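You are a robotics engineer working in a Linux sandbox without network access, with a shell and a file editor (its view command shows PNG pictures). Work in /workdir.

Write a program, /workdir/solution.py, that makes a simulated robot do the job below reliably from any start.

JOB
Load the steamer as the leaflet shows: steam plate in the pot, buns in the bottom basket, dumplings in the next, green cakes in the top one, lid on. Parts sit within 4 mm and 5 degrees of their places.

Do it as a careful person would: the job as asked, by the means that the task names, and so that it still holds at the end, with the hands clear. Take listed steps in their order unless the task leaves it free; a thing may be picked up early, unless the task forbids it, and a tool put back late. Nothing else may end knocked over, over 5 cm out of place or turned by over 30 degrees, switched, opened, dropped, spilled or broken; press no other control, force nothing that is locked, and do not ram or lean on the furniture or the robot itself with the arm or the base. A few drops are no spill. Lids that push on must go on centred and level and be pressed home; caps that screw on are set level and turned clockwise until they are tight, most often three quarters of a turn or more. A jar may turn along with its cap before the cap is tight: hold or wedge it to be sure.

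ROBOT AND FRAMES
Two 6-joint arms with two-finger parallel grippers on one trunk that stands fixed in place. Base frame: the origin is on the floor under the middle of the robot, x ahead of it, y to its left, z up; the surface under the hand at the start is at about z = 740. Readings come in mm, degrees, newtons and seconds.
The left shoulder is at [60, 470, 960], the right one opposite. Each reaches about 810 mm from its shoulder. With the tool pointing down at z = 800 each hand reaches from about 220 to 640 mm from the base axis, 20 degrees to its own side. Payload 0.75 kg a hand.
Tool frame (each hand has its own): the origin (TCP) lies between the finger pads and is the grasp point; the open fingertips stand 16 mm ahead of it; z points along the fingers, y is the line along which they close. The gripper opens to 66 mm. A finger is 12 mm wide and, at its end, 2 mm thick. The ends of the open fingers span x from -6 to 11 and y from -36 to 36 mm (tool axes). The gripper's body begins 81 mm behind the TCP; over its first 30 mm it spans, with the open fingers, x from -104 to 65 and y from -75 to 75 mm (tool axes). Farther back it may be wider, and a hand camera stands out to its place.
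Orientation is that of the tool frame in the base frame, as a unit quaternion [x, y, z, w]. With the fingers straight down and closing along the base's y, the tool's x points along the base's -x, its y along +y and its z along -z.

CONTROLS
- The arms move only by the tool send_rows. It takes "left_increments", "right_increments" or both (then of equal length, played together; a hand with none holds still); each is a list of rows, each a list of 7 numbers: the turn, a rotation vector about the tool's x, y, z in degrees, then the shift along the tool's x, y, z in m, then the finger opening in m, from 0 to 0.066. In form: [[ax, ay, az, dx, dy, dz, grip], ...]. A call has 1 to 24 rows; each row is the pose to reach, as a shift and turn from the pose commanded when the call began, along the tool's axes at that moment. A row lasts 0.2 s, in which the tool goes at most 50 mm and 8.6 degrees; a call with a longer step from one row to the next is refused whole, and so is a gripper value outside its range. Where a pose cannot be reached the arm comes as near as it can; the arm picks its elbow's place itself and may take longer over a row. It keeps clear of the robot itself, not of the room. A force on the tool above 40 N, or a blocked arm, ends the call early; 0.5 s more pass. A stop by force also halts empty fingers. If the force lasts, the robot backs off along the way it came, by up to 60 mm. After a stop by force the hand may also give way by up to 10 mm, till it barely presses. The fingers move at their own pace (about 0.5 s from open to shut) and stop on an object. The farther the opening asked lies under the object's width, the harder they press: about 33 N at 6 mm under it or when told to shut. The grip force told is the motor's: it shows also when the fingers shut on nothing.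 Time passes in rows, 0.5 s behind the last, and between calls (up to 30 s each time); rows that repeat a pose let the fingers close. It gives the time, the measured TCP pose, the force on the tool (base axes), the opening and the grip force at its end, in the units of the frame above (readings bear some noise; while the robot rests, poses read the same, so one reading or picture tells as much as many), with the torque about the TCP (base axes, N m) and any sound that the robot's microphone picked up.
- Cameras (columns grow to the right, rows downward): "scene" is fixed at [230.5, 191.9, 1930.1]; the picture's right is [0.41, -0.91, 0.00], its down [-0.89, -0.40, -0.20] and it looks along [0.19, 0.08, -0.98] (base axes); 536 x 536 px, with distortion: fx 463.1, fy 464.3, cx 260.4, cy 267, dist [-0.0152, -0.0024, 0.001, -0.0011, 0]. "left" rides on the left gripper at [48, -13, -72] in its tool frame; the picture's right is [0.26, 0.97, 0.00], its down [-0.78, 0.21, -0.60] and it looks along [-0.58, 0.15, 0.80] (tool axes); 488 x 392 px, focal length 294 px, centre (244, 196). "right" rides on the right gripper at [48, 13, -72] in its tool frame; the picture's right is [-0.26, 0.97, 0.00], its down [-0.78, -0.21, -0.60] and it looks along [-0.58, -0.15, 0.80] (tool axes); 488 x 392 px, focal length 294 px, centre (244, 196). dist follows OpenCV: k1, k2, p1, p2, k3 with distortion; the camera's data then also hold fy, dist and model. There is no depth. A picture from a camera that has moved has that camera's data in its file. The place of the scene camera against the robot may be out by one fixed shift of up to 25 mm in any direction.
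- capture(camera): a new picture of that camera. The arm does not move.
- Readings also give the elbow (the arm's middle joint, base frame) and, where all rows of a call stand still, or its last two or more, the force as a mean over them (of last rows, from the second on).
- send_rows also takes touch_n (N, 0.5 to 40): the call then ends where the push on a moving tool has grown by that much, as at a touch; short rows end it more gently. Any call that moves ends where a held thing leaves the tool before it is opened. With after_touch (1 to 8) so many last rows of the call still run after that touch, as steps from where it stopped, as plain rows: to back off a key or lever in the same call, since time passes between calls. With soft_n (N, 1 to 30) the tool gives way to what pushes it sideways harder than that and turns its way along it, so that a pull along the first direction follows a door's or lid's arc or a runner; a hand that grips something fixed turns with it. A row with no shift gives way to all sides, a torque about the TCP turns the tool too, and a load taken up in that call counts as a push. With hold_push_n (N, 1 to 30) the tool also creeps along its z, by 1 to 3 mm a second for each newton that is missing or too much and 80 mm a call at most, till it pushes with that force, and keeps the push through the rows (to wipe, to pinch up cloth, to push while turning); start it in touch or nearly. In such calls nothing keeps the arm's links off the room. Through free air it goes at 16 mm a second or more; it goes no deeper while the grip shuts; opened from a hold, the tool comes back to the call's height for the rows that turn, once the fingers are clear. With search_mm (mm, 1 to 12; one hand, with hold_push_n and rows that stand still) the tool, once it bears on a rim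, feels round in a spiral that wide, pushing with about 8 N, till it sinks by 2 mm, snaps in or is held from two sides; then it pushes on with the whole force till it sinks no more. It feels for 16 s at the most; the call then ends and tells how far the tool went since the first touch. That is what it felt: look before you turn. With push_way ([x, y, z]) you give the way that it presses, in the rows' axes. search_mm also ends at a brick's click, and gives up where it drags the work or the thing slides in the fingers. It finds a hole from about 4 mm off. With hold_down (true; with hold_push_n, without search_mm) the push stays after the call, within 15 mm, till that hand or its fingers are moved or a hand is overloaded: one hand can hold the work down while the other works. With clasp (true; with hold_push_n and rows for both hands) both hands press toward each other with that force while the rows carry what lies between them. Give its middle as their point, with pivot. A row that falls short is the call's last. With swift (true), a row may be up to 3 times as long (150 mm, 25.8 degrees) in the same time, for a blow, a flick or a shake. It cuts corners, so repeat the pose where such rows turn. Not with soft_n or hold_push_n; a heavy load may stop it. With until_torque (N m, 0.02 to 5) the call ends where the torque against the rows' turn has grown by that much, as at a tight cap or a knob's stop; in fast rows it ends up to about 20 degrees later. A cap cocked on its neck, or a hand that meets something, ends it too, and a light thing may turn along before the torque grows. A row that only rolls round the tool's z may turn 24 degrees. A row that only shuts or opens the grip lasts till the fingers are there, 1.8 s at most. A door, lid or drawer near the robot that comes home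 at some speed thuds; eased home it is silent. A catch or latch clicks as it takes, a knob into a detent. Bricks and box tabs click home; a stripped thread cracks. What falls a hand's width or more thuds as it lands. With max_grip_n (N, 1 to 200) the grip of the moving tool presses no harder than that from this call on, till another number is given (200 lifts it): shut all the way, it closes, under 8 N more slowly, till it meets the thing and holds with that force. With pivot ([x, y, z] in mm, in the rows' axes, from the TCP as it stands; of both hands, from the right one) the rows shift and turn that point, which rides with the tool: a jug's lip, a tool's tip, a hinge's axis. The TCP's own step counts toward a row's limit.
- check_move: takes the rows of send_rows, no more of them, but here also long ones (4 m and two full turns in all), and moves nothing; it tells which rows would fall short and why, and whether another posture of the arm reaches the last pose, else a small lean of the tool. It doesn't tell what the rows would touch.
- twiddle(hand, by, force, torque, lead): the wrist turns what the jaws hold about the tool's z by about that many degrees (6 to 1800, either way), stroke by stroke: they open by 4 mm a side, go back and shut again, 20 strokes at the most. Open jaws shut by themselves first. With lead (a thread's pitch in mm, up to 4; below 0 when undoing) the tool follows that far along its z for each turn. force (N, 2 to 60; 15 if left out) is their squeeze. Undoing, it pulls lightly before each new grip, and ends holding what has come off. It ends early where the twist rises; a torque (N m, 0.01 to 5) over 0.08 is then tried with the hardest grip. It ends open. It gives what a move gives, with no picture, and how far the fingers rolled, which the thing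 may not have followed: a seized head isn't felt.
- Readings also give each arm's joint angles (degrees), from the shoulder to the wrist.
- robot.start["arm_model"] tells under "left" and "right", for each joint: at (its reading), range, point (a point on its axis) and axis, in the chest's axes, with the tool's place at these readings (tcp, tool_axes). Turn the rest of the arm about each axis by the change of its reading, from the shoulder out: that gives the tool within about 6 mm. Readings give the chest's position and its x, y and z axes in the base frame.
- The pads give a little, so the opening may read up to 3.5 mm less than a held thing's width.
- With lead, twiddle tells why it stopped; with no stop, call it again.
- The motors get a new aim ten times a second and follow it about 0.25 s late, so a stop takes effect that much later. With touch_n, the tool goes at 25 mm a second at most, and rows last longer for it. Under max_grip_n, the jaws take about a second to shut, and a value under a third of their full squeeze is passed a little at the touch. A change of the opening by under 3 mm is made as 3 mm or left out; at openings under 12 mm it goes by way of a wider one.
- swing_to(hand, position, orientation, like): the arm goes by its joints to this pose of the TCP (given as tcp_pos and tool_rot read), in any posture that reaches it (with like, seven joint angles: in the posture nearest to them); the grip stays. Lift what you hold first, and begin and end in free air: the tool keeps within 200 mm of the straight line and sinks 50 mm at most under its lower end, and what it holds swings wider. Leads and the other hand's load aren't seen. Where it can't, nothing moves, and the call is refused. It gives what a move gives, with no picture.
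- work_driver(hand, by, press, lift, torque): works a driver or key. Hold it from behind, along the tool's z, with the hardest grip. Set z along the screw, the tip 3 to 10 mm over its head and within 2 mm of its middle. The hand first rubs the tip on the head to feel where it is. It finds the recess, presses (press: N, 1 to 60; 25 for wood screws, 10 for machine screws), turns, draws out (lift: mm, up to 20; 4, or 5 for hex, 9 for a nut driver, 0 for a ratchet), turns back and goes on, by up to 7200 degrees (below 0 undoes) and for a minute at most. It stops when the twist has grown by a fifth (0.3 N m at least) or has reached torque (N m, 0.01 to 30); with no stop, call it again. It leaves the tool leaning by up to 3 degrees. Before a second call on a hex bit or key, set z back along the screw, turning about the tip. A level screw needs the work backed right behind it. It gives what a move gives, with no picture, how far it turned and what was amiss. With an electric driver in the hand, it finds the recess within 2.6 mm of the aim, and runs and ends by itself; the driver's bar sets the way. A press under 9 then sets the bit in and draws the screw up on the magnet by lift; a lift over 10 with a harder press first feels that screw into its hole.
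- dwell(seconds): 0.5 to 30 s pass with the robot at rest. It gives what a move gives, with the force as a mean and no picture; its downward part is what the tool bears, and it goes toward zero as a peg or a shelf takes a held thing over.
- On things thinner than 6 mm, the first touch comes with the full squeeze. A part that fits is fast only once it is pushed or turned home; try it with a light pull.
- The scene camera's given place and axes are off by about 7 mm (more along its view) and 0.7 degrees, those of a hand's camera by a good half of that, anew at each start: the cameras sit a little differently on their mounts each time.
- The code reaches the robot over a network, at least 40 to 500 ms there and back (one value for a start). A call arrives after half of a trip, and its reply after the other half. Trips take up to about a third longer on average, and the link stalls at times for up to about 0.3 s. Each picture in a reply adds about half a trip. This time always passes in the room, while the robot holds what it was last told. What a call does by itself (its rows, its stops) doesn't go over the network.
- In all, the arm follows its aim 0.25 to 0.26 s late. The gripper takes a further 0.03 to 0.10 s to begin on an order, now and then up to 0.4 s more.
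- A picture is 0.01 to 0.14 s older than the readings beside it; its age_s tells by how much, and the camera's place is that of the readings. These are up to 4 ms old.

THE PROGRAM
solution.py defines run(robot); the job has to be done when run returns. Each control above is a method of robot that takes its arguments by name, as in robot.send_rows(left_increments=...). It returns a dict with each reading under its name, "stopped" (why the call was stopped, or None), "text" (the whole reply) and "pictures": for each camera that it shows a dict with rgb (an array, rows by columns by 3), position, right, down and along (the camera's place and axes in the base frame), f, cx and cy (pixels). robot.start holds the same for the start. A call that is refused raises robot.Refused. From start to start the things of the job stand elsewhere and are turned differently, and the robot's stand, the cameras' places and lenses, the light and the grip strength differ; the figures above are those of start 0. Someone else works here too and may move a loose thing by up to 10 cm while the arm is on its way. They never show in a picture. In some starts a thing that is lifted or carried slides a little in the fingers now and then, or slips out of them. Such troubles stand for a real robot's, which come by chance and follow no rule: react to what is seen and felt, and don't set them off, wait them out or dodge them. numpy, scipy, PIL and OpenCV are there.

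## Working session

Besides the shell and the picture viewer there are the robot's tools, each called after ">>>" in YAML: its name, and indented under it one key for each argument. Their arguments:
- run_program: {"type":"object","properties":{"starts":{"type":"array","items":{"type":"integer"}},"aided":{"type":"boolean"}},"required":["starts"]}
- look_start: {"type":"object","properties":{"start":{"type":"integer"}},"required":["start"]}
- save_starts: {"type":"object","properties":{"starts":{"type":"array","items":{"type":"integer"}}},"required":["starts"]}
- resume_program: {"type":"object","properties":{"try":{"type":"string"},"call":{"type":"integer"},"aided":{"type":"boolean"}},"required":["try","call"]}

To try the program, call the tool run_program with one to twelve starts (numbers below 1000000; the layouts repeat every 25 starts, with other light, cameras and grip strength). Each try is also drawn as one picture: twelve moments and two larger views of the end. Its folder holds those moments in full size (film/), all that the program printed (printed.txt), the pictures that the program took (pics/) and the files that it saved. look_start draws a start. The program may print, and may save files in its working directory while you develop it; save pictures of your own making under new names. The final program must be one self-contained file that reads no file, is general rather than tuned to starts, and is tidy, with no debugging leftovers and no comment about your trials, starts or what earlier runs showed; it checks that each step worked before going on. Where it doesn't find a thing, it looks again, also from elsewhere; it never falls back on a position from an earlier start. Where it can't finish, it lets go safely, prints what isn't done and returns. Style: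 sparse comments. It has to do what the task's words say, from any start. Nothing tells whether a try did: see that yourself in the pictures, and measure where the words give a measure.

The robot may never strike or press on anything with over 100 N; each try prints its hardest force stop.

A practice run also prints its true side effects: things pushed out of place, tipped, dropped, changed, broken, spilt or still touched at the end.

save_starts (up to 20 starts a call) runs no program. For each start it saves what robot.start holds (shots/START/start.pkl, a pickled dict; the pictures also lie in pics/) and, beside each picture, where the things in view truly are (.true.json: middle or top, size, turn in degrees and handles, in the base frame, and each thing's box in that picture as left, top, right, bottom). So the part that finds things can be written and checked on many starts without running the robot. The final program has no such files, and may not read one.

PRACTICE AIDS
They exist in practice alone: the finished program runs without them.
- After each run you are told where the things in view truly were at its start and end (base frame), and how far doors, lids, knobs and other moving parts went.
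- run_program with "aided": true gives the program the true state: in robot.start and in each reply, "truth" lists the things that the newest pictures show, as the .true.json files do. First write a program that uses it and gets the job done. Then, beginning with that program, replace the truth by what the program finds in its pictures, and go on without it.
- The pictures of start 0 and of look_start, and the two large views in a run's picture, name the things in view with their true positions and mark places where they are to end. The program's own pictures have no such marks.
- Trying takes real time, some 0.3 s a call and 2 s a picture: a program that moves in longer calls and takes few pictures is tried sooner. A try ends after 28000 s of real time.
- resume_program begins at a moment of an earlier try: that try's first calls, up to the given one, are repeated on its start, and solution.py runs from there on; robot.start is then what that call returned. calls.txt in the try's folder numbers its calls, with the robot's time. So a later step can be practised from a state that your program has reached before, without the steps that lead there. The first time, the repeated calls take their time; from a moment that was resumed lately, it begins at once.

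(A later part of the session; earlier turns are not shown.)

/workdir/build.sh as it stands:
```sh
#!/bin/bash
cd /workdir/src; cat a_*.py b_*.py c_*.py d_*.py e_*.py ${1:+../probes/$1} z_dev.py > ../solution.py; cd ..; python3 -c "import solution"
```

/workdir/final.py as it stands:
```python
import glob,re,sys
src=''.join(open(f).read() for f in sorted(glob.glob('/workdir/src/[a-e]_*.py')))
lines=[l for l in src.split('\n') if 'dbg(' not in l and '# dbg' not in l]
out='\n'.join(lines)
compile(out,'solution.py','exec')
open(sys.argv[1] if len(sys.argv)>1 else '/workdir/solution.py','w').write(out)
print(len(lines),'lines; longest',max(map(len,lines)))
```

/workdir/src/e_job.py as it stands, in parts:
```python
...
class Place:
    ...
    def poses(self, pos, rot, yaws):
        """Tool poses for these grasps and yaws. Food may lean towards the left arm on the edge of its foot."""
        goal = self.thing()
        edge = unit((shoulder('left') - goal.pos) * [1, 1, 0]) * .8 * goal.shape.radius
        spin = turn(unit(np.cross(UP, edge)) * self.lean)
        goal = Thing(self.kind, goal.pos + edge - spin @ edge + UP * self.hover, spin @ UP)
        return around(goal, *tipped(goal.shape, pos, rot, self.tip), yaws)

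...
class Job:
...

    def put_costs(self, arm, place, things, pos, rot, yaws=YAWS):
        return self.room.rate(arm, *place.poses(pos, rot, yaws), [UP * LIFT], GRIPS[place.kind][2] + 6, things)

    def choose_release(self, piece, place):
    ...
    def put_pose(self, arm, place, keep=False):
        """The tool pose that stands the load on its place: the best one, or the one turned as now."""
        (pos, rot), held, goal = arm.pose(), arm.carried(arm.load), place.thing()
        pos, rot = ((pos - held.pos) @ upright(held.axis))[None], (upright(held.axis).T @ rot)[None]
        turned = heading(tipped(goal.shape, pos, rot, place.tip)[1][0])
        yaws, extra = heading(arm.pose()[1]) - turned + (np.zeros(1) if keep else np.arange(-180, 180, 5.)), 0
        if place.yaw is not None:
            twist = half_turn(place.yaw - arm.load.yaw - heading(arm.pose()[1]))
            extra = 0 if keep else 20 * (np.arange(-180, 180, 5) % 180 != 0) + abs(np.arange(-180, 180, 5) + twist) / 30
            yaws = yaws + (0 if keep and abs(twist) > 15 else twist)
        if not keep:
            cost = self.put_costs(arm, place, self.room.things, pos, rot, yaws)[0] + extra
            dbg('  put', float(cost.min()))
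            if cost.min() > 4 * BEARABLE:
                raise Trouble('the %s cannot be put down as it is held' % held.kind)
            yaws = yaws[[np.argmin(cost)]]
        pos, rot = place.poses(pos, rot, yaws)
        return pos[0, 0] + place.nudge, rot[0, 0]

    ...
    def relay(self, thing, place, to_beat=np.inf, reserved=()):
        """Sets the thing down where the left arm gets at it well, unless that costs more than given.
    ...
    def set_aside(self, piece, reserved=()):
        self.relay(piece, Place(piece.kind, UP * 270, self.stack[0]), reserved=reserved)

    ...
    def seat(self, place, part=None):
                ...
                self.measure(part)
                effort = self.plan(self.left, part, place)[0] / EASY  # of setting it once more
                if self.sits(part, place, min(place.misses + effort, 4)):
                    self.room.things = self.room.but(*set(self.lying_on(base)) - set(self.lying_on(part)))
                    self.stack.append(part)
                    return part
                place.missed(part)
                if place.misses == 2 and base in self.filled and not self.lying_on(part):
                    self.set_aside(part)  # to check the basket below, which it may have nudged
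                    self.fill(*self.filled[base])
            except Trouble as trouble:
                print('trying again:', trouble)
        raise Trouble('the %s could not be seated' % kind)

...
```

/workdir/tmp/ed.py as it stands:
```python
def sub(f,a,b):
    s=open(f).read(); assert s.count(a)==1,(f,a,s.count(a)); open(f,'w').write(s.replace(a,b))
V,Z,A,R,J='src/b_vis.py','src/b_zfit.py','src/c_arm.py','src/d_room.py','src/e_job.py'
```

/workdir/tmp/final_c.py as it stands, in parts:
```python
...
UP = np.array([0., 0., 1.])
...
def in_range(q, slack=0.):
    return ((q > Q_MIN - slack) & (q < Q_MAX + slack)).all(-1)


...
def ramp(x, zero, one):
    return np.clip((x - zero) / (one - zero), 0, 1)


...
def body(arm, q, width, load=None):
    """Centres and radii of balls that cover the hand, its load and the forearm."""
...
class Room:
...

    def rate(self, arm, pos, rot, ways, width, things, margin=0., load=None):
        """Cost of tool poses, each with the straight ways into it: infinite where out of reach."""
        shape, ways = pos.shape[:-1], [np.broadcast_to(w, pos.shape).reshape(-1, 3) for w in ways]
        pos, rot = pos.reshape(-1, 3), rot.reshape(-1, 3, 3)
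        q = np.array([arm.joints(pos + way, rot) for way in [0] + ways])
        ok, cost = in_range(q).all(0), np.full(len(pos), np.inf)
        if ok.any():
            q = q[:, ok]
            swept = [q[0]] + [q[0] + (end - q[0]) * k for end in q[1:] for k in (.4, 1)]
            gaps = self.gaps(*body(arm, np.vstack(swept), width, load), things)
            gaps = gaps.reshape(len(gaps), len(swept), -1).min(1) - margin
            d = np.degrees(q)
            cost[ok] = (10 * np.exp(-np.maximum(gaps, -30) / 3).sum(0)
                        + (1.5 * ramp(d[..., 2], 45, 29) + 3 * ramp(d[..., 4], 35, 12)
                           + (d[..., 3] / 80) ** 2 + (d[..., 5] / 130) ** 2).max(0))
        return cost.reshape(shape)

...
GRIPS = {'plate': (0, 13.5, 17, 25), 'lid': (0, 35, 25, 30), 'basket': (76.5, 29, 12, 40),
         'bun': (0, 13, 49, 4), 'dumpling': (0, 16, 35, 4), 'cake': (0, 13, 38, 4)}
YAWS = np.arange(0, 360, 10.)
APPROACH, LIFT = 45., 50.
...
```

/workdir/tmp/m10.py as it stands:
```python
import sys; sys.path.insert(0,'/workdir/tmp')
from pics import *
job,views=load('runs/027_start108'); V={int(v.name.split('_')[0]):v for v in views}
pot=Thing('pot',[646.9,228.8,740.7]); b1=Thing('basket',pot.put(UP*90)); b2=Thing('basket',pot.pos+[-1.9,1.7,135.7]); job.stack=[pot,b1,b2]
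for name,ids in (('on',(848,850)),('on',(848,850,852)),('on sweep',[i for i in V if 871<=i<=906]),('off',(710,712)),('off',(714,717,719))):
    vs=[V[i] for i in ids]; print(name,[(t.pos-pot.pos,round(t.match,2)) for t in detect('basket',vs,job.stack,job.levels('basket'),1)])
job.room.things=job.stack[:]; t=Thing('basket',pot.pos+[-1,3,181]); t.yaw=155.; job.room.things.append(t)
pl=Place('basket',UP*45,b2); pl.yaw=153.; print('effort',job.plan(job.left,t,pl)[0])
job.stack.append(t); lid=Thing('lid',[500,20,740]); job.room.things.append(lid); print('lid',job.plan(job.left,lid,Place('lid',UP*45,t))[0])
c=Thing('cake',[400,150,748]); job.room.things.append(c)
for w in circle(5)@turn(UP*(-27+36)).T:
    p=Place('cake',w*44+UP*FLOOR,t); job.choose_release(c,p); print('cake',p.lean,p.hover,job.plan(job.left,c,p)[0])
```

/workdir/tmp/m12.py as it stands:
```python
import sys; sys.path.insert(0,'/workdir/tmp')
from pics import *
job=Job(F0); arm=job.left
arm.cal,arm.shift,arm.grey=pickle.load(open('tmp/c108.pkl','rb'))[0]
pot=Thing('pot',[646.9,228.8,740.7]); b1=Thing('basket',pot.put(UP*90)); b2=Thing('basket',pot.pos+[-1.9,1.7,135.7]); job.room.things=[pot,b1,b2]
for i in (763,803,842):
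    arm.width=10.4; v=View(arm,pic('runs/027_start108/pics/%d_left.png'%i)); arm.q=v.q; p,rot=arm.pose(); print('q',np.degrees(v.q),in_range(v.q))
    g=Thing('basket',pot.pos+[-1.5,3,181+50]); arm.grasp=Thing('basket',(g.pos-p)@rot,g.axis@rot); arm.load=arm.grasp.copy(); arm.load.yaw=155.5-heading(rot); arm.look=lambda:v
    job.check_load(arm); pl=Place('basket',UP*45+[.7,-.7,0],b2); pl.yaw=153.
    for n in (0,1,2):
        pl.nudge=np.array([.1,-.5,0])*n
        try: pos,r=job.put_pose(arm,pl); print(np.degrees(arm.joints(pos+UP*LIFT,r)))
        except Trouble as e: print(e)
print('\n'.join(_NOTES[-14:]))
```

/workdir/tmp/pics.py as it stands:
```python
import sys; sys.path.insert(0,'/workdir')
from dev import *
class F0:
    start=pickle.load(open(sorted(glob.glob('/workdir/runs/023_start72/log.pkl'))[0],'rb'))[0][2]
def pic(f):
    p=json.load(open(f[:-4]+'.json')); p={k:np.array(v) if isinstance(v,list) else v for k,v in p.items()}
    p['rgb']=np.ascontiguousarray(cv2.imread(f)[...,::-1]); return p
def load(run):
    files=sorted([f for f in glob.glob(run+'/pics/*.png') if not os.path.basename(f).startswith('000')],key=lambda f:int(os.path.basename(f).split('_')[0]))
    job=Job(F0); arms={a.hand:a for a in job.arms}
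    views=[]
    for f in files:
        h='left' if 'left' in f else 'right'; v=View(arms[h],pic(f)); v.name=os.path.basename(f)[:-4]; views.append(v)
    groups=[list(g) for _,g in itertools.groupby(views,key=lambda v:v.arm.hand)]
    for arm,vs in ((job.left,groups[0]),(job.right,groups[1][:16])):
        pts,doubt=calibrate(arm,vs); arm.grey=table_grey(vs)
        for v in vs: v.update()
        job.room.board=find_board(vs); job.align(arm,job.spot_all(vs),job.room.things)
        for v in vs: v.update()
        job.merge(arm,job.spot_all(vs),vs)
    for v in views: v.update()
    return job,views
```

```bash
cd /workdir; grep -n 'rate(' src/*.py | cut -c1-200; cat > tmp/e30.py <<'EOF'
from ed import *
sub(R,"things, margin=0., load=None):","things, margin=0., slack=0.):")
sub(R,"ok, cost = in_range(q).all(0)","ok, cost = in_range(q, slack).all(0)")
sub(R,"body(arm, np.vstack(swept), width, load), things)","body(arm, np.vstack(swept), width), things)")
sub(R,"(1.5 * ramp(d[..., 2], 45, 29) + 3 * ramp(d[..., 4], 35, 12)","(1.5 * ramp(d[..., 2], 45, 29) + 4 * ramp(d[..., 2], 35, 29) + 3 * ramp(d[..., 4], 35, 12)")
sub(J,'''    def put_costs(self, arm, place, things, pos, rot, yaws=YAWS):
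        return self.room.rate(arm, *place.poses(pos, rot, yaws), [UP * LIFT], GRIPS[place.kind][2] + 6, things)
''','''    def put_costs(self, arm, place, things, pos, rot, yaws=YAWS, slack=0.):
        width = GRIPS[place.kind][2] + 6
        return self.room.rate(arm, *place.poses(pos, rot, yaws), [UP * LIFT], width, things, slack=slack)
''')
sub(J,"self.room.things, pos, rot, yaws)[0] + extra","self.room.things, pos, rot, yaws, .045)[0] + extra")
sub(J,"                    self.set_aside(part)  # to check","                    self.relay(part, place)  # to check")
EOF
PYTHONPATH=tmp python3 tmp/e30.py; grep -n 'def body' src/*.py; ./build.sh; python3 tmp/m10.py | tail -7; python3 tmp/m12.py 2>&1 | head -12
```

```text
src/b_vis.py:102:    for i, view in enumerate(views):
src/b_vis.py:124:def calibrate(arm, views):
src/d_room.py:84:    def rate(self, arm, pos, rot, ways, width, things, margin=0., load=None):
src/e_job.py:107:        cost = self.room.rate(arm, pos, rot, [], OPEN, self.room.things, margin=10)
src/e_job.py:176:                points, doubt = calibrate(arm, views[arm])
src/e_job.py:303:        return np.array([self.room.rate(arm, pos, rot, ways, min(width + k, OPEN), things + [thing]) for k in roomy])
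src/e_job.py:306:        return self.room.rate(arm, *place.poses(pos, rot, yaws), [UP * LIFT], GRIPS[place.kind][2] + 6, things)
src/d_room.py:22:def body(arm, q, width, load=None):
effort 8.464148549826124
lid 8.970408159050363
cake 4.0 0.0 7.651042699871182
cake 0.0 4.0 32.08549029343982
cake 8.0 4.0 20.167332436329044
cake 16.0 4.0 22.468697834049667
cake 0.0 0.0 10.313032017083062
q [-22.9   45.21  31.29  -6.63  98.08  51.96] True
[-22.83  43.85  33.18  -6.87  96.79  54.76]
[-22.87  44.    32.91  -6.86  96.91  54.7 ]
[-22.92  44.14  32.64  -6.86  97.02  54.63]
q [-22.94  46.04  29.2   -6.84  99.35  51.38] True
[-22.97  44.38  32.24  -6.35  97.61  54.32]
[-23.01  44.53  31.96  -6.35  97.73  54.25]
[-23.06  44.68  31.67  -6.34  97.86  54.19]
q [-22.93  45.07  30.47  -6.75  99.13  51.94] True
[-23.02  43.73  33.14  -6.23  96.91  54.91]
[-23.06  43.88  32.87  -6.23  97.03  54.85]
[-23.1   44.02  32.6   -6.22  97.15  54.79]
```

>>> run_program:
  starts: [108,119,120,121,122,123,124,125,126,127,128,129]

```text
start 108: the program ran to its end; ended at 1917 s after 885 calls; force stops 0; side effects: none; picture: runs/028_start108/film.png
truly, at the start (base frame, mm): steamer pot middle [615.0, 250.0, 788.0], turned -30.0 degrees; steam plate middle [620.0, -140.0, 751.0], turned -90.0 degrees; bamboo steamer basket middle [637.0, 478.0, 766.0], turned -89.0 degrees; frozen white bun middle [366.0, 266.0, 764.0], turned -79.0 degrees; frozen white bun middle [462.0, 271.0, 764.0], turned -53.0 degrees; frozen white bun middle [361.0, 187.0, 764.0], turned 71.0 degrees; frozen white bun middle [462.0, 192.0, 764.0], turned 21.0 degrees; bamboo steamer basket middle [559.0, 706.0, 766.0], turned -129.0 degrees; frozen yellow dumpling middle [384.0, 121.0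, 764.0], turned -90.0 degrees; frozen yellow dumpling middle [462.0, 121.0, 764.0], turned -53.0 degrees; frozen yellow dumpling middle [361.0, 11.0, 764.0], turned -146.0 degrees; frozen yellow dumpling middle [449.0, -12.0, 764.0], turned -164.0 degrees; frozen yellow dumpling middle [394.0, -302.0, 756.0], turned 154.0 degrees; bamboo steamer basket middle [425.0, 445.0, 766.0], turned -40.0 degrees; frozen green rice cake middle [458.0, -75.0, 758.0], turned 167.0 degrees; frozen green rice cake middle [340.0, -150.0, 756.0], turned -115.0 degrees
truly, at the end (base frame, mm): steamer pot middle [591.0, 286.0, 788.0], turned -31.0 degrees; bamboo steamer basket middle [590.0, 286.0, 856.0], turned -30.0 degrees; bamboo steamer basket middle [592.0, 285.0, 946.0], turned 150.0 degrees; bamboo steamer basket middle [591.0, 286.0, 901.0], turned -31.0 degrees; bamboo steamer lid middle [592.0, 286.0, 988.0], turned -63.0 degrees
trying again: the cake slipped out of the fingers
the steamer is loaded
calls 886 real 2338 cpu 217

start 119: the program ran to its end; ended at 1927 s after 906 calls; force stops 0; side effects: none; picture: runs/028_start119/film.png
truly, at the start (base frame, mm): steamer pot middle [515.0, 200.0, 788.0], turned -30.0 degrees; steam plate middle [624.0, -256.0, 751.0], turned -166.0 degrees; bamboo steamer basket middle [520.0, 405.0, 766.0], turned -90.0 degrees; frozen white bun middle [284.0, 221.0, 764.0], turned -90.0 degrees; frozen white bun middle [362.0, 221.0, 764.0], turned -53.0 degrees; frozen white bun middle [251.0, 141.0, 764.0], turned -155.0 degrees; frozen white bun middle [362.0, 142.0, 764.0], turned 21.0 degrees; bamboo steamer basket middle [387.0, 654.0, 766.0], turned -52.0 degrees; frozen yellow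 dumpling middle [284.0, 71.0, 764.0], turned -90.0 degrees; frozen yellow dumpling middle [343.0, 49.0, 764.0], turned -71.0 degrees; frozen yellow dumpling middle [269.0, -34.0, 764.0], turned -23.0 degrees; frozen yellow dumpling middle [411.0, -217.0, 761.0], turned 75.0 degrees; frozen yellow dumpling middle [379.0, -92.0, 764.0], turned -80.0 degrees; bamboo steamer basket middle [325.0, 395.0, 766.0], turned -40.0 degrees; frozen green rice cake middle [391.0, -31.0, 758.0], turned -116.0 degrees; frozen green rice cake middle [470.0, -282.0, 750.0], turned -156.0 degrees
truly, at the end (base frame, mm): steamer pot middle [515.0, 200.0, 788.0], turned -30.0 degrees; bamboo steamer basket middle [513.0, 200.0, 856.0], turned -32.0 degrees; bamboo steamer basket middle [514.0, 199.0, 946.0], turned -31.0 degrees; bamboo steamer basket middle [514.0, 200.0, 901.0], turned -32.0 degrees; bamboo steamer lid middle [515.0, 198.0, 988.0], turned -53.0 degrees
trying again: the bun slipped out of the fingers
trying again: the bun had been moved
trying again: the lid slipped out of the fingers
the steamer is loaded
calls 907 real 2450 cpu 264

start 120: the program ran to its end; ended at 2305 s after 876 calls; force stops 0; side effects: none; picture: runs/028_start120/film.png
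truly, at the start (base frame, mm): steamer pot middle [515.0, 150.0, 788.0], turned -30.0 degrees; steam plate middle [574.0, -311.0, 751.0], turned 150.0 degrees; bamboo steamer basket middle [570.0, 392.0, 766.0], turned -78.0 degrees; frozen white bun middle [284.0, 171.0, 764.0], turned -90.0 degrees; frozen white bun middle [362.0, 171.0, 764.0], turned -53.0 degrees; frozen white bun middle [249.0, 100.0, 764.0], turned -7.0 degrees; frozen white bun middle [362.0, 92.0, 764.0], turned 21.0 degrees; bamboo steamer basket middle [463.0, 636.0, 766.0], turned 114.0 degrees; frozen yellow dumpling middle [284.0, 21.0, 764.0], turned -90.0 degrees; frozen yellow dumpling middle [362.0, 21.0, 764.0], turned -53.0 degrees; frozen yellow dumpling middle [438.0, -325.0, 756.0], turned 90.0 degrees; frozen yellow dumpling middle [362.0, -50.0, 764.0], turned 21.0 degrees; frozen yellow dumpling middle [236.0, -40.0, 761.0], turned 157.0 degrees; bamboo steamer basket middle [334.0, 351.0, 766.0], turned -39.0 degrees; frozen green rice cake middle [417.0, -239.0, 753.0], turned -93.0 degrees; frozen green rice cake middle [436.0, -430.0, 750.0], turned -175.0 degrees
truly, at the end (base frame, mm): steamer pot middle [515.0, 150.0, 788.0], turned -30.0 degrees; bamboo steamer basket middle [516.0, 149.0, 856.0], turned -29.0 degrees; bamboo steamer basket middle [515.0, 150.0, 946.0], turned -29.0 degrees; bamboo steamer basket middle [515.0, 149.0, 901.0], turned -31.0 degrees; bamboo steamer lid middle [515.0, 149.0, 988.0], turned -112.0 degrees
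trying again: the pot had been moved
the steamer is loaded
calls 877 real 2681 cpu 274

start 121: the program ran to its end; ended at 1685 s after 780 calls; force stops 0; side effects: none; picture: runs/028_start121/film.png
truly, at the start (base frame, mm): steamer pot middle [515.0, 200.0, 788.0], turned -30.0 degrees; steam plate middle [550.0, -188.0, 751.0], turned -89.0 degrees; bamboo steamer basket middle [520.0, 405.0, 766.0], turned -90.0 degrees; frozen white bun middle [284.0, 221.0, 764.0], turned -90.0 degrees; frozen white bun middle [362.0, 221.0, 764.0], turned -53.0 degrees; frozen white bun middle [284.0, 142.0, 764.0], turned -16.0 degrees; frozen white bun middle [362.0, 142.0, 764.0], turned 21.0 degrees; bamboo steamer basket middle [465.0, 700.0, 766.0], turned 174.0 degrees; frozen yellow dumpling middle [284.0, 71.0, 764.0], turned -90.0 degrees; frozen yellow dumpling middle [251.0, 18.0, 764.0], turned 0.0 degrees; frozen yellow dumpling middle [325.0, -36.0, 764.0], turned -51.0 degrees; frozen yellow dumpling middle [271.0, -124.0, 764.0], turned 56.0 degrees; frozen yellow dumpling middle [258.0, -57.0, 764.0], turned -90.0 degrees; bamboo steamer basket middle [325.0, 395.0, 766.0], turned -40.0 degrees; frozen green rice cake middle [296.0, -244.0, 758.0], turned -93.0 degrees; frozen green rice cake middle [467.0, -328.0, 750.0], turned -14.0 degrees
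truly, at the end (base frame, mm): steamer pot middle [515.0, 200.0, 788.0], turned -30.0 degrees; bamboo steamer basket middle [515.0, 200.0, 856.0], turned -30.0 degrees; bamboo steamer basket middle [515.0, 200.0, 946.0], turned 149.0 degrees; bamboo steamer basket middle [514.0, 200.0, 901.0], turned -30.0 degrees; bamboo steamer lid middle [514.0, 199.0, 988.0], turned -80.0 degrees
the steamer is loaded
calls 781 real 2219 cpu 225

start 122: the program ran to its end; ended at 1832 s after 755 calls; force stops 0; side effects: none; picture: runs/028_start122/film.png
truly, at the start (base frame, mm): steamer pot middle [515.0, 150.0, 788.0], turned -30.0 degrees; steam plate middle [656.0, -244.0, 751.0], turned -178.0 degrees; bamboo steamer basket middle [542.0, 363.0, 766.0], turned -88.0 degrees; frozen white bun middle [284.0, 171.0, 764.0], turned -90.0 degrees; frozen white bun middle [362.0, 171.0, 764.0], turned -53.0 degrees; frozen white bun middle [284.0, 92.0, 764.0], turned -16.0 degrees; frozen white bun middle [362.0, 92.0, 764.0], turned 21.0 degrees; bamboo steamer basket middle [429.0, 609.0, 766.0], turned -35.0 degrees; frozen yellow dumpling middle [284.0, 21.0, 764.0], turned -90.0 degrees; frozen yellow dumpling middle [362.0, 21.0, 764.0], turned -53.0 degrees; frozen yellow dumpling middle [300.0, -31.0, 764.0], turned -91.0 degrees; frozen yellow dumpling middle [362.0, -50.0, 764.0], turned 21.0 degrees; frozen yellow dumpling middle [284.0, -121.0, 764.0], turned 58.0 degrees; bamboo steamer basket middle [325.0, 345.0, 766.0], turned -40.0 degrees; frozen green rice cake middle [409.0, -185.0, 755.0], turned -82.0 degrees; frozen green rice cake middle [329.0, -355.0, 750.0], turned 170.0 degrees
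truly, at the end (base frame, mm): steamer pot middle [515.0, 150.0, 788.0], turned -30.0 degrees; bamboo steamer basket middle [515.0, 150.0, 856.0], turned -30.0 degrees; bamboo steamer basket middle [515.0, 151.0, 946.0], turned -31.0 degrees; bamboo steamer basket middle [515.0, 150.0, 901.0], turned -31.0 degrees; bamboo steamer lid middle [516.0, 149.0, 988.0], turned -94.0 degrees
the steamer is loaded
calls 756 real 2298 cpu 227

start 123: the program ran to its end; ended at 1738 s after 799 calls; force stops 0; side effects: none; picture: runs/028_start123/film.png
truly, at the start (base frame, mm): steamer pot middle [615.0, 249.0, 788.0], turned -26.0 degrees; steam plate middle [584.0, -143.0, 751.0], turned -88.0 degrees; bamboo steamer basket middle [641.0, 494.0, 766.0], turned -93.0 degrees; frozen white bun middle [384.0, 271.0, 764.0], turned -90.0 degrees; frozen white bun middle [462.0, 271.0, 764.0], turned -53.0 degrees; frozen white bun middle [384.0, 192.0, 764.0], turned -16.0 degrees; frozen white bun middle [462.0, 192.0, 764.0], turned 21.0 degrees; bamboo steamer basket middle [640.0, 727.0, 766.0], turned 175.0 degrees; frozen yellow dumpling middle [384.0, 121.0, 764.0], turned -90.0 degrees; frozen yellow dumpling middle [453.0, 100.0, 764.0], turned 88.0 degrees; frozen yellow dumpling middle [384.0, 50.0, 764.0], turned -16.0 degrees; frozen yellow dumpling middle [487.0, 19.0, 764.0], turned 99.0 degrees; frozen yellow dumpling middle [384.0, -21.0, 764.0], turned 58.0 degrees; bamboo steamer basket middle [425.0, 445.0, 766.0], turned -40.0 degrees; frozen green rice cake middle [416.0, -258.0, 750.0], turned 94.0 degrees; frozen green rice cake middle [474.0, -56.0, 758.0], turned 174.0 degrees
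truly, at the end (base frame, mm): steamer pot middle [591.0, 285.0, 788.0], turned -27.0 degrees; bamboo steamer basket middle [591.0, 285.0, 856.0], turned -25.0 degrees; bamboo steamer basket middle [589.0, 287.0, 946.0], turned 153.0 degrees; bamboo steamer basket middle [591.0, 286.0, 901.0], turned -28.0 degrees; bamboo steamer lid middle [591.0, 285.0, 988.0], turned -84.0 degrees
trying again: the bun had been moved
the steamer is loaded
calls 800 real 2280 cpu 203

start 124: the program ran to its end; ended at 2128 s after 885 calls; force stops 0; side effects: none; picture: runs/028_start124/film.png
truly, at the start (base frame, mm): steamer pot middle [565.0, 200.0, 788.0], turned -30.0 degrees; steam plate middle [652.0, -216.0, 751.0], turned -42.0 degrees; bamboo steamer basket middle [570.0, 405.0, 766.0], turned -90.0 degrees; frozen white bun middle [334.0, 221.0, 764.0], turned -90.0 degrees; frozen white bun middle [412.0, 221.0, 764.0], turned -53.0 degrees; frozen white bun middle [288.0, 133.0, 762.0], turned 25.0 degrees; frozen white bun middle [412.0, 142.0, 764.0], turned 21.0 degrees; bamboo steamer basket middle [557.0, 685.0, 766.0], turned 68.0 degrees; frozen yellow dumpling middle [286.0, 57.0, 761.0], turned -72.0 degrees; frozen yellow dumpling middle [466.0, 24.0, 762.0], turned 90.0 degrees; frozen yellow dumpling middle [359.0, 4.0, 764.0], turned 179.0 degrees; frozen yellow dumpling middle [405.0, -50.0, 764.0], turned 14.0 degrees; frozen yellow dumpling middle [334.0, -71.0, 764.0], turned 58.0 degrees; bamboo steamer basket middle [375.0, 395.0, 766.0], turned -40.0 degrees; frozen green rice cake middle [505.0, -227.0, 750.0], turned -146.0 degrees; frozen green rice cake middle [361.0, -348.0, 750.0], turned 12.0 degrees
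truly, at the end (base frame, mm): steamer pot middle [565.0, 200.0, 788.0], turned -30.0 degrees; bamboo steamer basket middle [565.0, 199.0, 856.0], turned -30.0 degrees; bamboo steamer basket middle [565.0, 200.0, 946.0], turned -30.0 degrees; bamboo steamer basket middle [564.0, 200.0, 901.0], turned -31.0 degrees; bamboo steamer lid middle [566.0, 199.0, 988.0], turned -90.0 degrees
trying again: the pot had been moved
trying again: the pot had been moved
trying again: the pot had been moved
the steamer is loaded
calls 886 real 2505 cpu 209

start 125: the program ran to its end; ended at 1835 s after 738 calls; force stops 0; side effects: none; picture: runs/028_start125/film.png
truly, at the start (base frame, mm): steamer pot middle [565.0, 300.0, 788.0], turned -30.0 degrees; steam plate middle [681.0, -119.0, 751.0], turned 92.0 degrees; bamboo steamer basket middle [581.0, 515.0, 766.0], turned -94.0 degrees; frozen white bun middle [319.0, 315.0, 764.0], turned -166.0 degrees; frozen white bun middle [412.0, 321.0, 764.0], turned -53.0 degrees; frozen white bun middle [334.0, 242.0, 764.0], turned -16.0 degrees; frozen white bun middle [412.0, 242.0, 764.0], turned 21.0 degrees; bamboo steamer basket middle [479.0, 775.0, 766.0], turned -164.0 degrees; frozen yellow dumpling middle [501.0, -67.0, 756.0], turned -134.0 degrees; frozen yellow dumpling middle [432.0, 113.0, 764.0], turned -155.0 degrees; frozen yellow dumpling middle [346.0, 110.0, 764.0], turned 79.0 degrees; frozen yellow dumpling middle [378.0, -213.0, 756.0], turned -37.0 degrees; frozen yellow dumpling middle [393.0, 8.0, 764.0], turned -125.0 degrees; bamboo steamer basket middle [375.0, 495.0, 766.0], turned -40.0 degrees; frozen green rice cake middle [283.0, 108.0, 755.0], turned -98.0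 degrees; frozen green rice cake middle [303.0, -42.0, 758.0], turned -26.0 degrees
truly, at the end (base frame, mm): steamer pot middle [565.0, 300.0, 788.0], turned -30.0 degrees; bamboo steamer basket middle [566.0, 300.0, 856.0], turned -31.0 degrees; bamboo steamer basket middle [565.0, 301.0, 946.0], turned 150.0 degrees; bamboo steamer basket middle [564.0, 300.0, 901.0], turned -30.0 degrees; bamboo steamer lid middle [567.0, 300.0, 988.0], turned -65.0 degrees
trying again: the bun had been moved
the steamer is loaded
calls 739 real 2187 cpu 201

start 126: the program ran to its end; ended at 1708 s after 764 calls; force stops 0; side effects: none; picture: runs/028_start126/film.png
truly, at the start (base frame, mm): steamer pot middle [515.0, 200.0, 788.0], turned -30.0 degrees; steam plate middle [567.0, -215.0, 751.0], turned 94.0 degrees; bamboo steamer basket middle [553.0, 427.0, 766.0], turned -89.0 degrees; frozen white bun middle [233.0, 223.0, 761.0], turned -155.0 degrees; frozen white bun middle [362.0, 221.0, 764.0], turned -53.0 degrees; frozen white bun middle [261.0, 121.0, 764.0], turned 85.0 degrees; frozen white bun middle [362.0, 142.0, 764.0], turned 21.0 degrees; bamboo steamer basket middle [412.0, 643.0, 766.0], turned -86.0 degrees; frozen yellow dumpling middle [456.0, -273.0, 756.0], turned 10.0 degrees; frozen yellow dumpling middle [362.0, 71.0, 764.0], turned -53.0 degrees; frozen yellow dumpling middle [230.0, 49.0, 756.0], turned 113.0 degrees; frozen yellow dumpling middle [287.0, 1.0, 764.0], turned -175.0 degrees; frozen yellow dumpling middle [299.0, -136.0, 764.0], turned 118.0 degrees; bamboo steamer basket middle [325.0, 395.0, 766.0], turned -40.0 degrees; frozen green rice cake middle [362.0, -71.0, 758.0], turned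 -90.0 degrees; frozen green rice cake middle [237.0, -134.0, 755.0], turned -13.0 degrees
truly, at the end (base frame, mm): steamer pot middle [515.0, 200.0, 788.0], turned -30.0 degrees; bamboo steamer basket middle [514.0, 200.0, 856.0], turned -30.0 degrees; bamboo steamer basket middle [515.0, 201.0, 946.0], turned 150.0 degrees; bamboo steamer basket middle [514.0, 200.0, 901.0], turned -31.0 degrees; bamboo steamer lid middle [515.0, 200.0, 988.0], turned -90.0 degrees
trying again: the bun had been moved
the steamer is loaded
calls 765 real 2158 cpu 221

start 127: the program ran to its end; ended at 1861 s after 895 calls; force stops 0; side effects: st bun is still touched; picture: runs/028_start127/film.png
truly, at the start (base frame, mm): steamer pot middle [565.0, 300.0, 788.0], turned -30.0 degrees; steam plate middle [599.0, -88.0, 751.0], turned -170.0 degrees; bamboo steamer basket middle [619.0, 540.0, 766.0], turned -88.0 degrees; frozen white bun middle [328.0, 328.0, 764.0], turned -91.0 degrees; frozen white bun middle [406.0, 326.0, 764.0], turned -54.0 degrees; frozen white bun middle [327.0, 249.0, 764.0], turned -17.0 degrees; frozen white bun middle [405.0, 247.0, 764.0], turned 20.0 degrees; bamboo steamer basket middle [591.0, 777.0, 766.0], turned 145.0 degrees; frozen yellow dumpling middle [344.0, -11.0, 764.0], turned 92.0 degrees; frozen yellow dumpling middle [403.0, 176.0, 764.0], turned -54.0 degrees; frozen yellow dumpling middle [304.0, 105.0, 764.0], turned -58.0 degrees; frozen yellow dumpling middle [477.0, -37.0, 756.0], turned -46.0 degrees; frozen yellow dumpling middle [333.0, -267.0, 756.0], turned -74.0 degrees; bamboo steamer basket middle [384.0, 501.0, 766.0], turned -36.0 degrees; frozen green rice cake middle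 [352.0, -74.0, 758.0], turned -135.0 degrees; frozen green rice cake middle [420.0, -114.0, 758.0], turned -93.0 degrees
truly, at the end (base frame, mm): steamer pot middle [565.0, 300.0, 788.0], turned -30.0 degrees; steam plate middle [565.0, 300.0, 825.0], turned -115.0 degrees; bamboo steamer basket middle [565.0, 300.0, 856.0], turned -29.0 degrees; frozen white bun middle [606.0, 310.0, 860.0], turned -165.0 degrees; frozen white bun middle [577.0, 261.0, 860.0], turned 176.0 degrees; frozen white bun middle [555.0, 340.0, 860.0], turned 58.0 degrees; bamboo steamer basket middle [591.0, 777.0, 766.0], turned 145.0 degrees; frozen yellow dumpling middle [344.0, -11.0, 764.0], turned 92.0 degrees; frozen yellow dumpling middle [403.0, 176.0, 764.0], turned -54.0 degrees; frozen yellow dumpling middle [304.0, 105.0, 764.0], turned -58.0 degrees; frozen yellow dumpling middle [477.0, -37.0, 756.0], turned -46.0 degrees; frozen yellow dumpling middle [333.0, -267.0, 756.0], turned -74.0 degrees; bamboo steamer basket middle [384.0, 501.0, 766.0], turned -36.0 degrees; frozen green rice cake middle [352.0, -74.0, 758.0], turned -135.0 degrees; frozen green rice cake middle [420.0, -114.0, 758.0], turned -93.0 degrees; frozen green rice cake middle [462.0, -201.0, 750.0], turned 134.0 degrees
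trying again: a bun had gone from its place
trying again: a bun had gone from its place
stopped: the buns could not be laid in their places
not done: buns, middle basket, dumplings, top basket, cakes, lid
calls 896 real 2358 cpu 196

start 128: the program ran to its end; ended at 2067 s after 932 calls; force stops 0; side effects: none; picture: runs/028_start128/film.png
truly, at the start (base frame, mm): steamer pot middle [615.0, 150.0, 788.0], turned -30.0 degrees; steam plate middle [608.0, -253.0, 751.0], turned 174.0 degrees; bamboo steamer basket middle [656.0, 379.0, 766.0], turned 174.0 degrees; frozen white bun middle [366.0, 165.0, 764.0], turned -89.0 degrees; frozen white bun middle [444.0, 166.0, 764.0], turned -52.0 degrees; frozen white bun middle [367.0, 86.0, 764.0], turned -15.0 degrees; frozen white bun middle [445.0, 87.0, 764.0], turned 22.0 degrees; bamboo steamer basket middle [467.0, 607.0, 766.0], turned 2.0 degrees; frozen yellow dumpling middle [369.0, 15.0, 764.0], turned -89.0 degrees; frozen yellow dumpling middle [447.0, 16.0, 764.0], turned -52.0 degrees; frozen yellow dumpling middle [382.0, -42.0, 764.0], turned -75.0 degrees; frozen yellow dumpling middle [447.0, -87.0, 764.0], turned -4.0 degrees; frozen yellow dumpling middle [363.0, -284.0, 764.0], turned 4.0 degrees; bamboo steamer basket middle [425.0, 345.0, 766.0], turned -40.0 degrees; frozen green rice cake middle [427.0, -392.0, 750.0], turned 50.0 degrees; frozen green rice cake middle [464.0, -247.0, 758.0], turned 27.0 degrees
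truly, at the end (base frame, mm): steamer pot middle [581.0, 171.0, 788.0], turned -30.0 degrees; bamboo steamer basket middle [580.0, 171.0, 856.0], turned 149.0 degrees; bamboo steamer basket middle [578.0, 173.0, 946.0], turned -30.0 degrees; bamboo steamer basket middle [580.0, 171.0, 901.0], turned -31.0 degrees; bamboo steamer lid middle [579.0, 172.0, 988.0], turned -7.0 degrees
the steamer is loaded
calls 933 real 2488 cpu 207

start 129: the program ran to its end; ended at 2114 s after 967 calls; force stops 0; side effects: none; picture: runs/028_start129/film.png
truly, at the start (base frame, mm): steamer pot middle [565.0, 200.0, 788.0], turned -30.0 degrees; steam plate middle [635.0, -263.0, 751.0], turned -104.0 degrees; bamboo steamer basket middle [595.0, 433.0, 766.0], turned -87.0 degrees; frozen white bun middle [334.0, 221.0, 764.0], turned -90.0 degrees; frozen white bun middle [412.0, 221.0, 764.0], turned -53.0 degrees; frozen white bun middle [334.0, 142.0, 764.0], turned -16.0 degrees; frozen white bun middle [412.0, 142.0, 764.0], turned 21.0 degrees; bamboo steamer basket middle [575.0, 667.0, 766.0], turned -128.0 degrees; frozen yellow dumpling middle [318.0, 76.0, 764.0], turned -20.0 degrees; frozen yellow dumpling middle [412.0, 71.0, 764.0], turned -53.0 degrees; frozen yellow dumpling middle [349.0, -33.0, 764.0], turned 110.0 degrees; frozen yellow dumpling middle [412.0, 0.0, 764.0], turned 21.0 degrees; frozen yellow dumpling middle [344.0, -105.0, 764.0], turned -160.0 degrees; bamboo steamer basket middle [375.0, 395.0, 766.0], turned -40.0 degrees; frozen green rice cake middle [421.0, -80.0, 758.0], turned 74.0 degrees; frozen green rice cake middle [342.0, -183.0, 758.0], turned -40.0 degrees
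truly, at the end (base frame, mm): steamer pot middle [564.0, 200.0, 788.0], turned -30.0 degrees; bamboo steamer basket middle [562.0, 201.0, 856.0], turned -29.0 degrees; bamboo steamer basket middle [564.0, 201.0, 946.0], turned 147.0 degrees; bamboo steamer basket middle [564.0, 201.0, 901.0], turned -29.0 degrees; bamboo steamer lid middle [565.0, 200.0, 988.0], turned -41.0 degrees
trying again: the cake slipped out of the fingers
the steamer is loaded
calls 968 real 2579 cpu 256
```

```bash
cd /workdir; python3 final.py; ls runs | tail -5; ls runs/028_start127; grep -v '   follow\|   route' runs/028_start127/notes.txt | cut -c1-200 | tail -120
```

```text
1848 lines; longest 120
028_start125
028_start126
028_start127
028_start128
028_start129
calls.txt
film
film.png
fits.pkl
log.pkl
notes.txt
pics
printed.txt
solution.py
224   refit bun [414.1 330.1 764. ] [ 0.  -0.1 -0. ] tilt 3.38 match 0.76 220
224   refit dumpling [412.8 180.1 762.7] [-0.1 -0.1  0. ] tilt 0.07 match 0.57 261
224   refit cake [486.7 178.8 751.6] [-0.1  0.1  0.2] tilt 3.10 match 0.84 352
224 STOCK bun 1 left
261 STOCK bun 1 right
299   basket [ 0.1 -0.1 -0. ] 0.86 379
299   refit bun [614.6 316.  859.7] [-0.1 -0.   0.1] tilt 0.19 match 0.84 96
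299   pleats True 56.96
299 SEATED basket [0.3 0.2 0.5] pot [0.3 0.2] 0.35 1.50 4
299 STOCK bun 1 left
335 STOCK bun 1 right
368 STOCK bun 1 left
405 STOCK bun 1 right
438   lies bun [ 0.9 -0.8  0.5] 0.19 0
438   lean 4.00 0.00 [10.9 12.3 10.  11.1 10.8 13.  12.5 14.1 15.5 16.6]
438   plan left bun grasp 0 yaw 230.00 cost 2.86 10.70
438 TRANSFER left bun [415.1 330.1 747.6] [585.4 266.4 843. ] 0.00
438   plan left bun grasp 0 yaw 230.00 cost 2.86 10.70
441   refit bun [413.6 331.  765. ] [-0.5  0.9  0.9] tilt 3.24 match 0.78 48
441   refit bun [418.  247.6 764.7] [-0.   1.7  0.3] tilt 3.78 match 0.62 33
441   plan left bun grasp 0 yaw 230.00 cost 2.52 10.36
443   refit bun [414.3 330.1 763.9] [ 0.7 -0.8 -1.1] tilt 4.80 match 0.69 96
443   refit bun [418.5 247.8 765.1] [0.5 0.2 0.5] tilt 3.44 match 0.63 30
443   refit dumpling [413.3 180.1 762.6] [ 0.6 -0.  -0.1] tilt 0.09 match 0.67 32
447 grasped bun 47.50 [-0.6  0.6 -0.1]
449   load [0.3 1.3 0.9] axis [-0.1 -0.3 -0. ] match 0.58 37 47.50
449   put 7.34
453   wall [0.5 0.4 0. ]
454   load [ 1.1 -0.4  0.7] axis [-0.   0.1 -0. ] match 0.59 37 47.50
456   load [ 1.  -0.3 -0.1] axis [-0.   0.1 -0. ] match 0.59 37 47.50
458   down [0.6 0.1 2.6] 4.13
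464   basket [-0.4 -0.3  0.2] 0.87 414
464   refit bun [614.4 315.5 860. ] [ 0.2 -0.3  0.2] tilt 0.34 match 0.74 96
464   pleats True 80.21
464   refit bun [585.8 267.  860.4] [0.8 1.  0.7] tilt 0.14 match 0.65 93
464   pleats True 79.39
464 SEATED basket [0.3 0.2 0.5] pot [0.3 0.2] 0.35 1.50 4
464 STOCK bun 1 left
501 STOCK bun 1 right
534 STOCK bun 1 left
571 STOCK bun 1 right
604   lies bun [ 1.1 -1.   0.6] 0.34 0
604   lies bun [0.8 1.  0.7] 0.14 0
604   lean 0.00 0.00 [ 9.7 10.6 10.5 11.3 13.1 14.6 15.  17.1 16.8 19.3]
604   plan left bun grasp 0 yaw 250.00 cost 1.72 11.56
604 TRANSFER left bun [419.  248.7 748.7] [563.1 345.3 843.1] 0.00
604   plan left bun grasp 0 yaw 250.00 cost 1.72 11.56
607   refit bun [418.4 247.8 765.8] [-0.2 -0.1  0.7] tilt 2.68 match 0.76 48
607   refit dumpling [413.4 180.  762.7] [ 0.  -0.1  0. ] tilt 0.15 match 0.60 68
607   refit cake [487.3 178.6 751.8] [ 0.6 -0.2  0.2] tilt 2.94 match 0.83 88
607   plan left bun grasp 0 yaw 250.00 cost 1.62 11.46
609   refit bun [418.7 245.9 765.6] [ 0.3 -1.9 -0.3] tilt 4.48 match 0.77 96
609   refit dumpling [413.3 179.7 762.6] [-0.1 -0.3 -0.1] tilt 0.21 match 0.43 68
613 grasped bun 49.00 [ 0.3  1.2 -0.7]
615   load [-0.5  1.3 -0. ] axis [ 0.  -0.2 -0. ] match 0.39 37 49.00
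615   put 7.40
617   wall [0.3 1.2 0. ]
618   load [-1.   1.2 -0.4] axis [-0.  -0.3 -0. ] match 0.51 36 49.00
620   load [-1.2  1.3 -0.5] axis [ 0.1 -0.2  0. ] match 0.39 36 49.00
625   down [0.4 0.6 1. ] 0.12
631   basket [ 0.2 -0.1 -0.3] 0.83 371
631   refit bun [614.9 316.1 859.4] [-0.1  0.4 -0.2] tilt 0.33 match 0.78 88
631   pleats True 67.13
631   refit bun [586.2 267.7 860.2] [-0.2  0.4  0.2] tilt 0.35 match 0.76 96
631   pleats True 63.75
631   refit bun [563.5 345.8 859.3] [ 0.1  0.6 -0. ] tilt 0.07 match 0.68 77
631   pleats True 73.30
631 SEATED basket [0.3 0.2 0.5] pot [0.3 0.2] 0.35 1.50 4
631 STOCK bun 1 left
667   lies bun [ 1.1 -0.7  0.5] 0.33 0
667   lies bun [0.6 1.3 1. ] 0.35 0
667   lies bun [ 0.1  0.5 -0. ] 0.07 0
667   lean 0.00 4.00 [20.3 17.4 18.6 19.1 20.9 17.9 24.5 22.5 29.  26.5]
667   plan left bun grasp 0 yaw 0.00 cost inf inf
667   relay bun 0.00 0.00 20.09 right [414.  72. 748.] []
667 TRANSFER right bun [ 355.4 -189.4  866.2] [414.  72. 748.] 0.00
667   plan right bun grasp 5 yaw 270.00 cost 1.99 2.68
671   refit bun [ 366.1 -197.4  880.4] [10.9  0.5  0.1] tilt 31.34 match 0.09 48
671 SEARCH bun [ 355.4 -189.4  866.2]
677   refit dumpling [ 346.5 -263.2  753.3] [ 0.1 -0.2 -0.6] tilt 0.39 match 0.60 181
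677   refit cake [ 432.7 -109.8  758.7] [-1.7  5.2 -0.6] tilt 1.75 match 0.86 176
677   refit cake [ 474.8 -196.   749.9] [ 0.1  0.4 -0.5] tilt 2.78 match 0.88 209
677   refit cake [364.1 -69.6 759.3] [ 0.5  4.  -0. ] tilt 1.64 match 0.87 119
677   refit cake [ 357.2 -196.5  751.2] [ 0.1  0.4 -0.4] tilt 3.95 match 0.84 176
679   refit dumpling [ 346.5 -263.3  752.9] [ 0.  -0.2 -0.4] tilt 0.84 match 0.60 181
679   refit cake [ 432.9 -109.7  758.3] [ 0.2  0.1 -0.4] tilt 1.91 match 0.87 238
679   refit cake [ 475.1 -196.   749.7] [ 0.3 -0.  -0.2] tilt 3.86 match 0.88 299
679   refit cake [364.3 -69.5 759. ] [ 0.2  0.1 -0.3] tilt 1.82 match 0.87 207
679   refit cake [ 357.3 -196.5  751. ] [ 0.1 -0.1 -0.2] tilt 4.06 match 0.84 264
681   refit dumpling [ 346.6 -263.5  752.6] [ 0.1 -0.2 -0.3] tilt 1.13 match 0.62 181
681   refit cake [ 433.  -109.7  758.2] [ 0.   0.  -0.1] tilt 2.01 match 0.88 325
681   refit cake [ 475.1 -196.   749.8] [-0.  0.  0.] tilt 4.49 match 0.87 337
681   refit cake [364.4 -69.5 758.7] [ 0.1  0.1 -0.3] tilt 1.86 match 0.87 295
681   refit cake [ 357.2 -196.6  750.9] [-0. -0. -0.] tilt 4.01 match 0.85 352
681 STOCK bun 1 left
718 STOCK bun 1 right
751 failed: a bun had gone from its place
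756   basket [ 0.1 -0.  -0.2] 0.85 375
756   refit bun [614.5 316.1 859.6] [-0.3 -0.1  0.1] tilt 0.42 match 0.81 89
756   pleats True 55.04
756   refit bun [585.8 267.6 860.1] [-0.2 -0.2 -0.1] tilt 0.61 match 0.80 96
756   pleats True 67.35
756   refit bun [563.1 345.8 859.6] [-0.3 -0.   0.2] tilt 0.18 match 0.75 78
756   pleats True 63.38
756 SEATED basket [0.3 0.2 0.5] pot [0.3 0.2] 0.35 1.50 4
756 STOCK bun 1 left
792 STOCK bun 1 right
825 STOCK bun 1 left
862 STOCK bun 1 right
895 Traceback (most recent call last):
  File "solution.py", line 1879, in run
    work()
    ~~~~^^
  File "solution.py", line 1865, in load
    self.fill(place, kind)
    ~~~~~~~~~^^^^^^^^^^^^^
  File "solution.py", line 1844, in fill
    raise Trouble('the %ss could not be laid in their places' % kind)
<run_path>.Trouble: the buns could not be laid in their places
```

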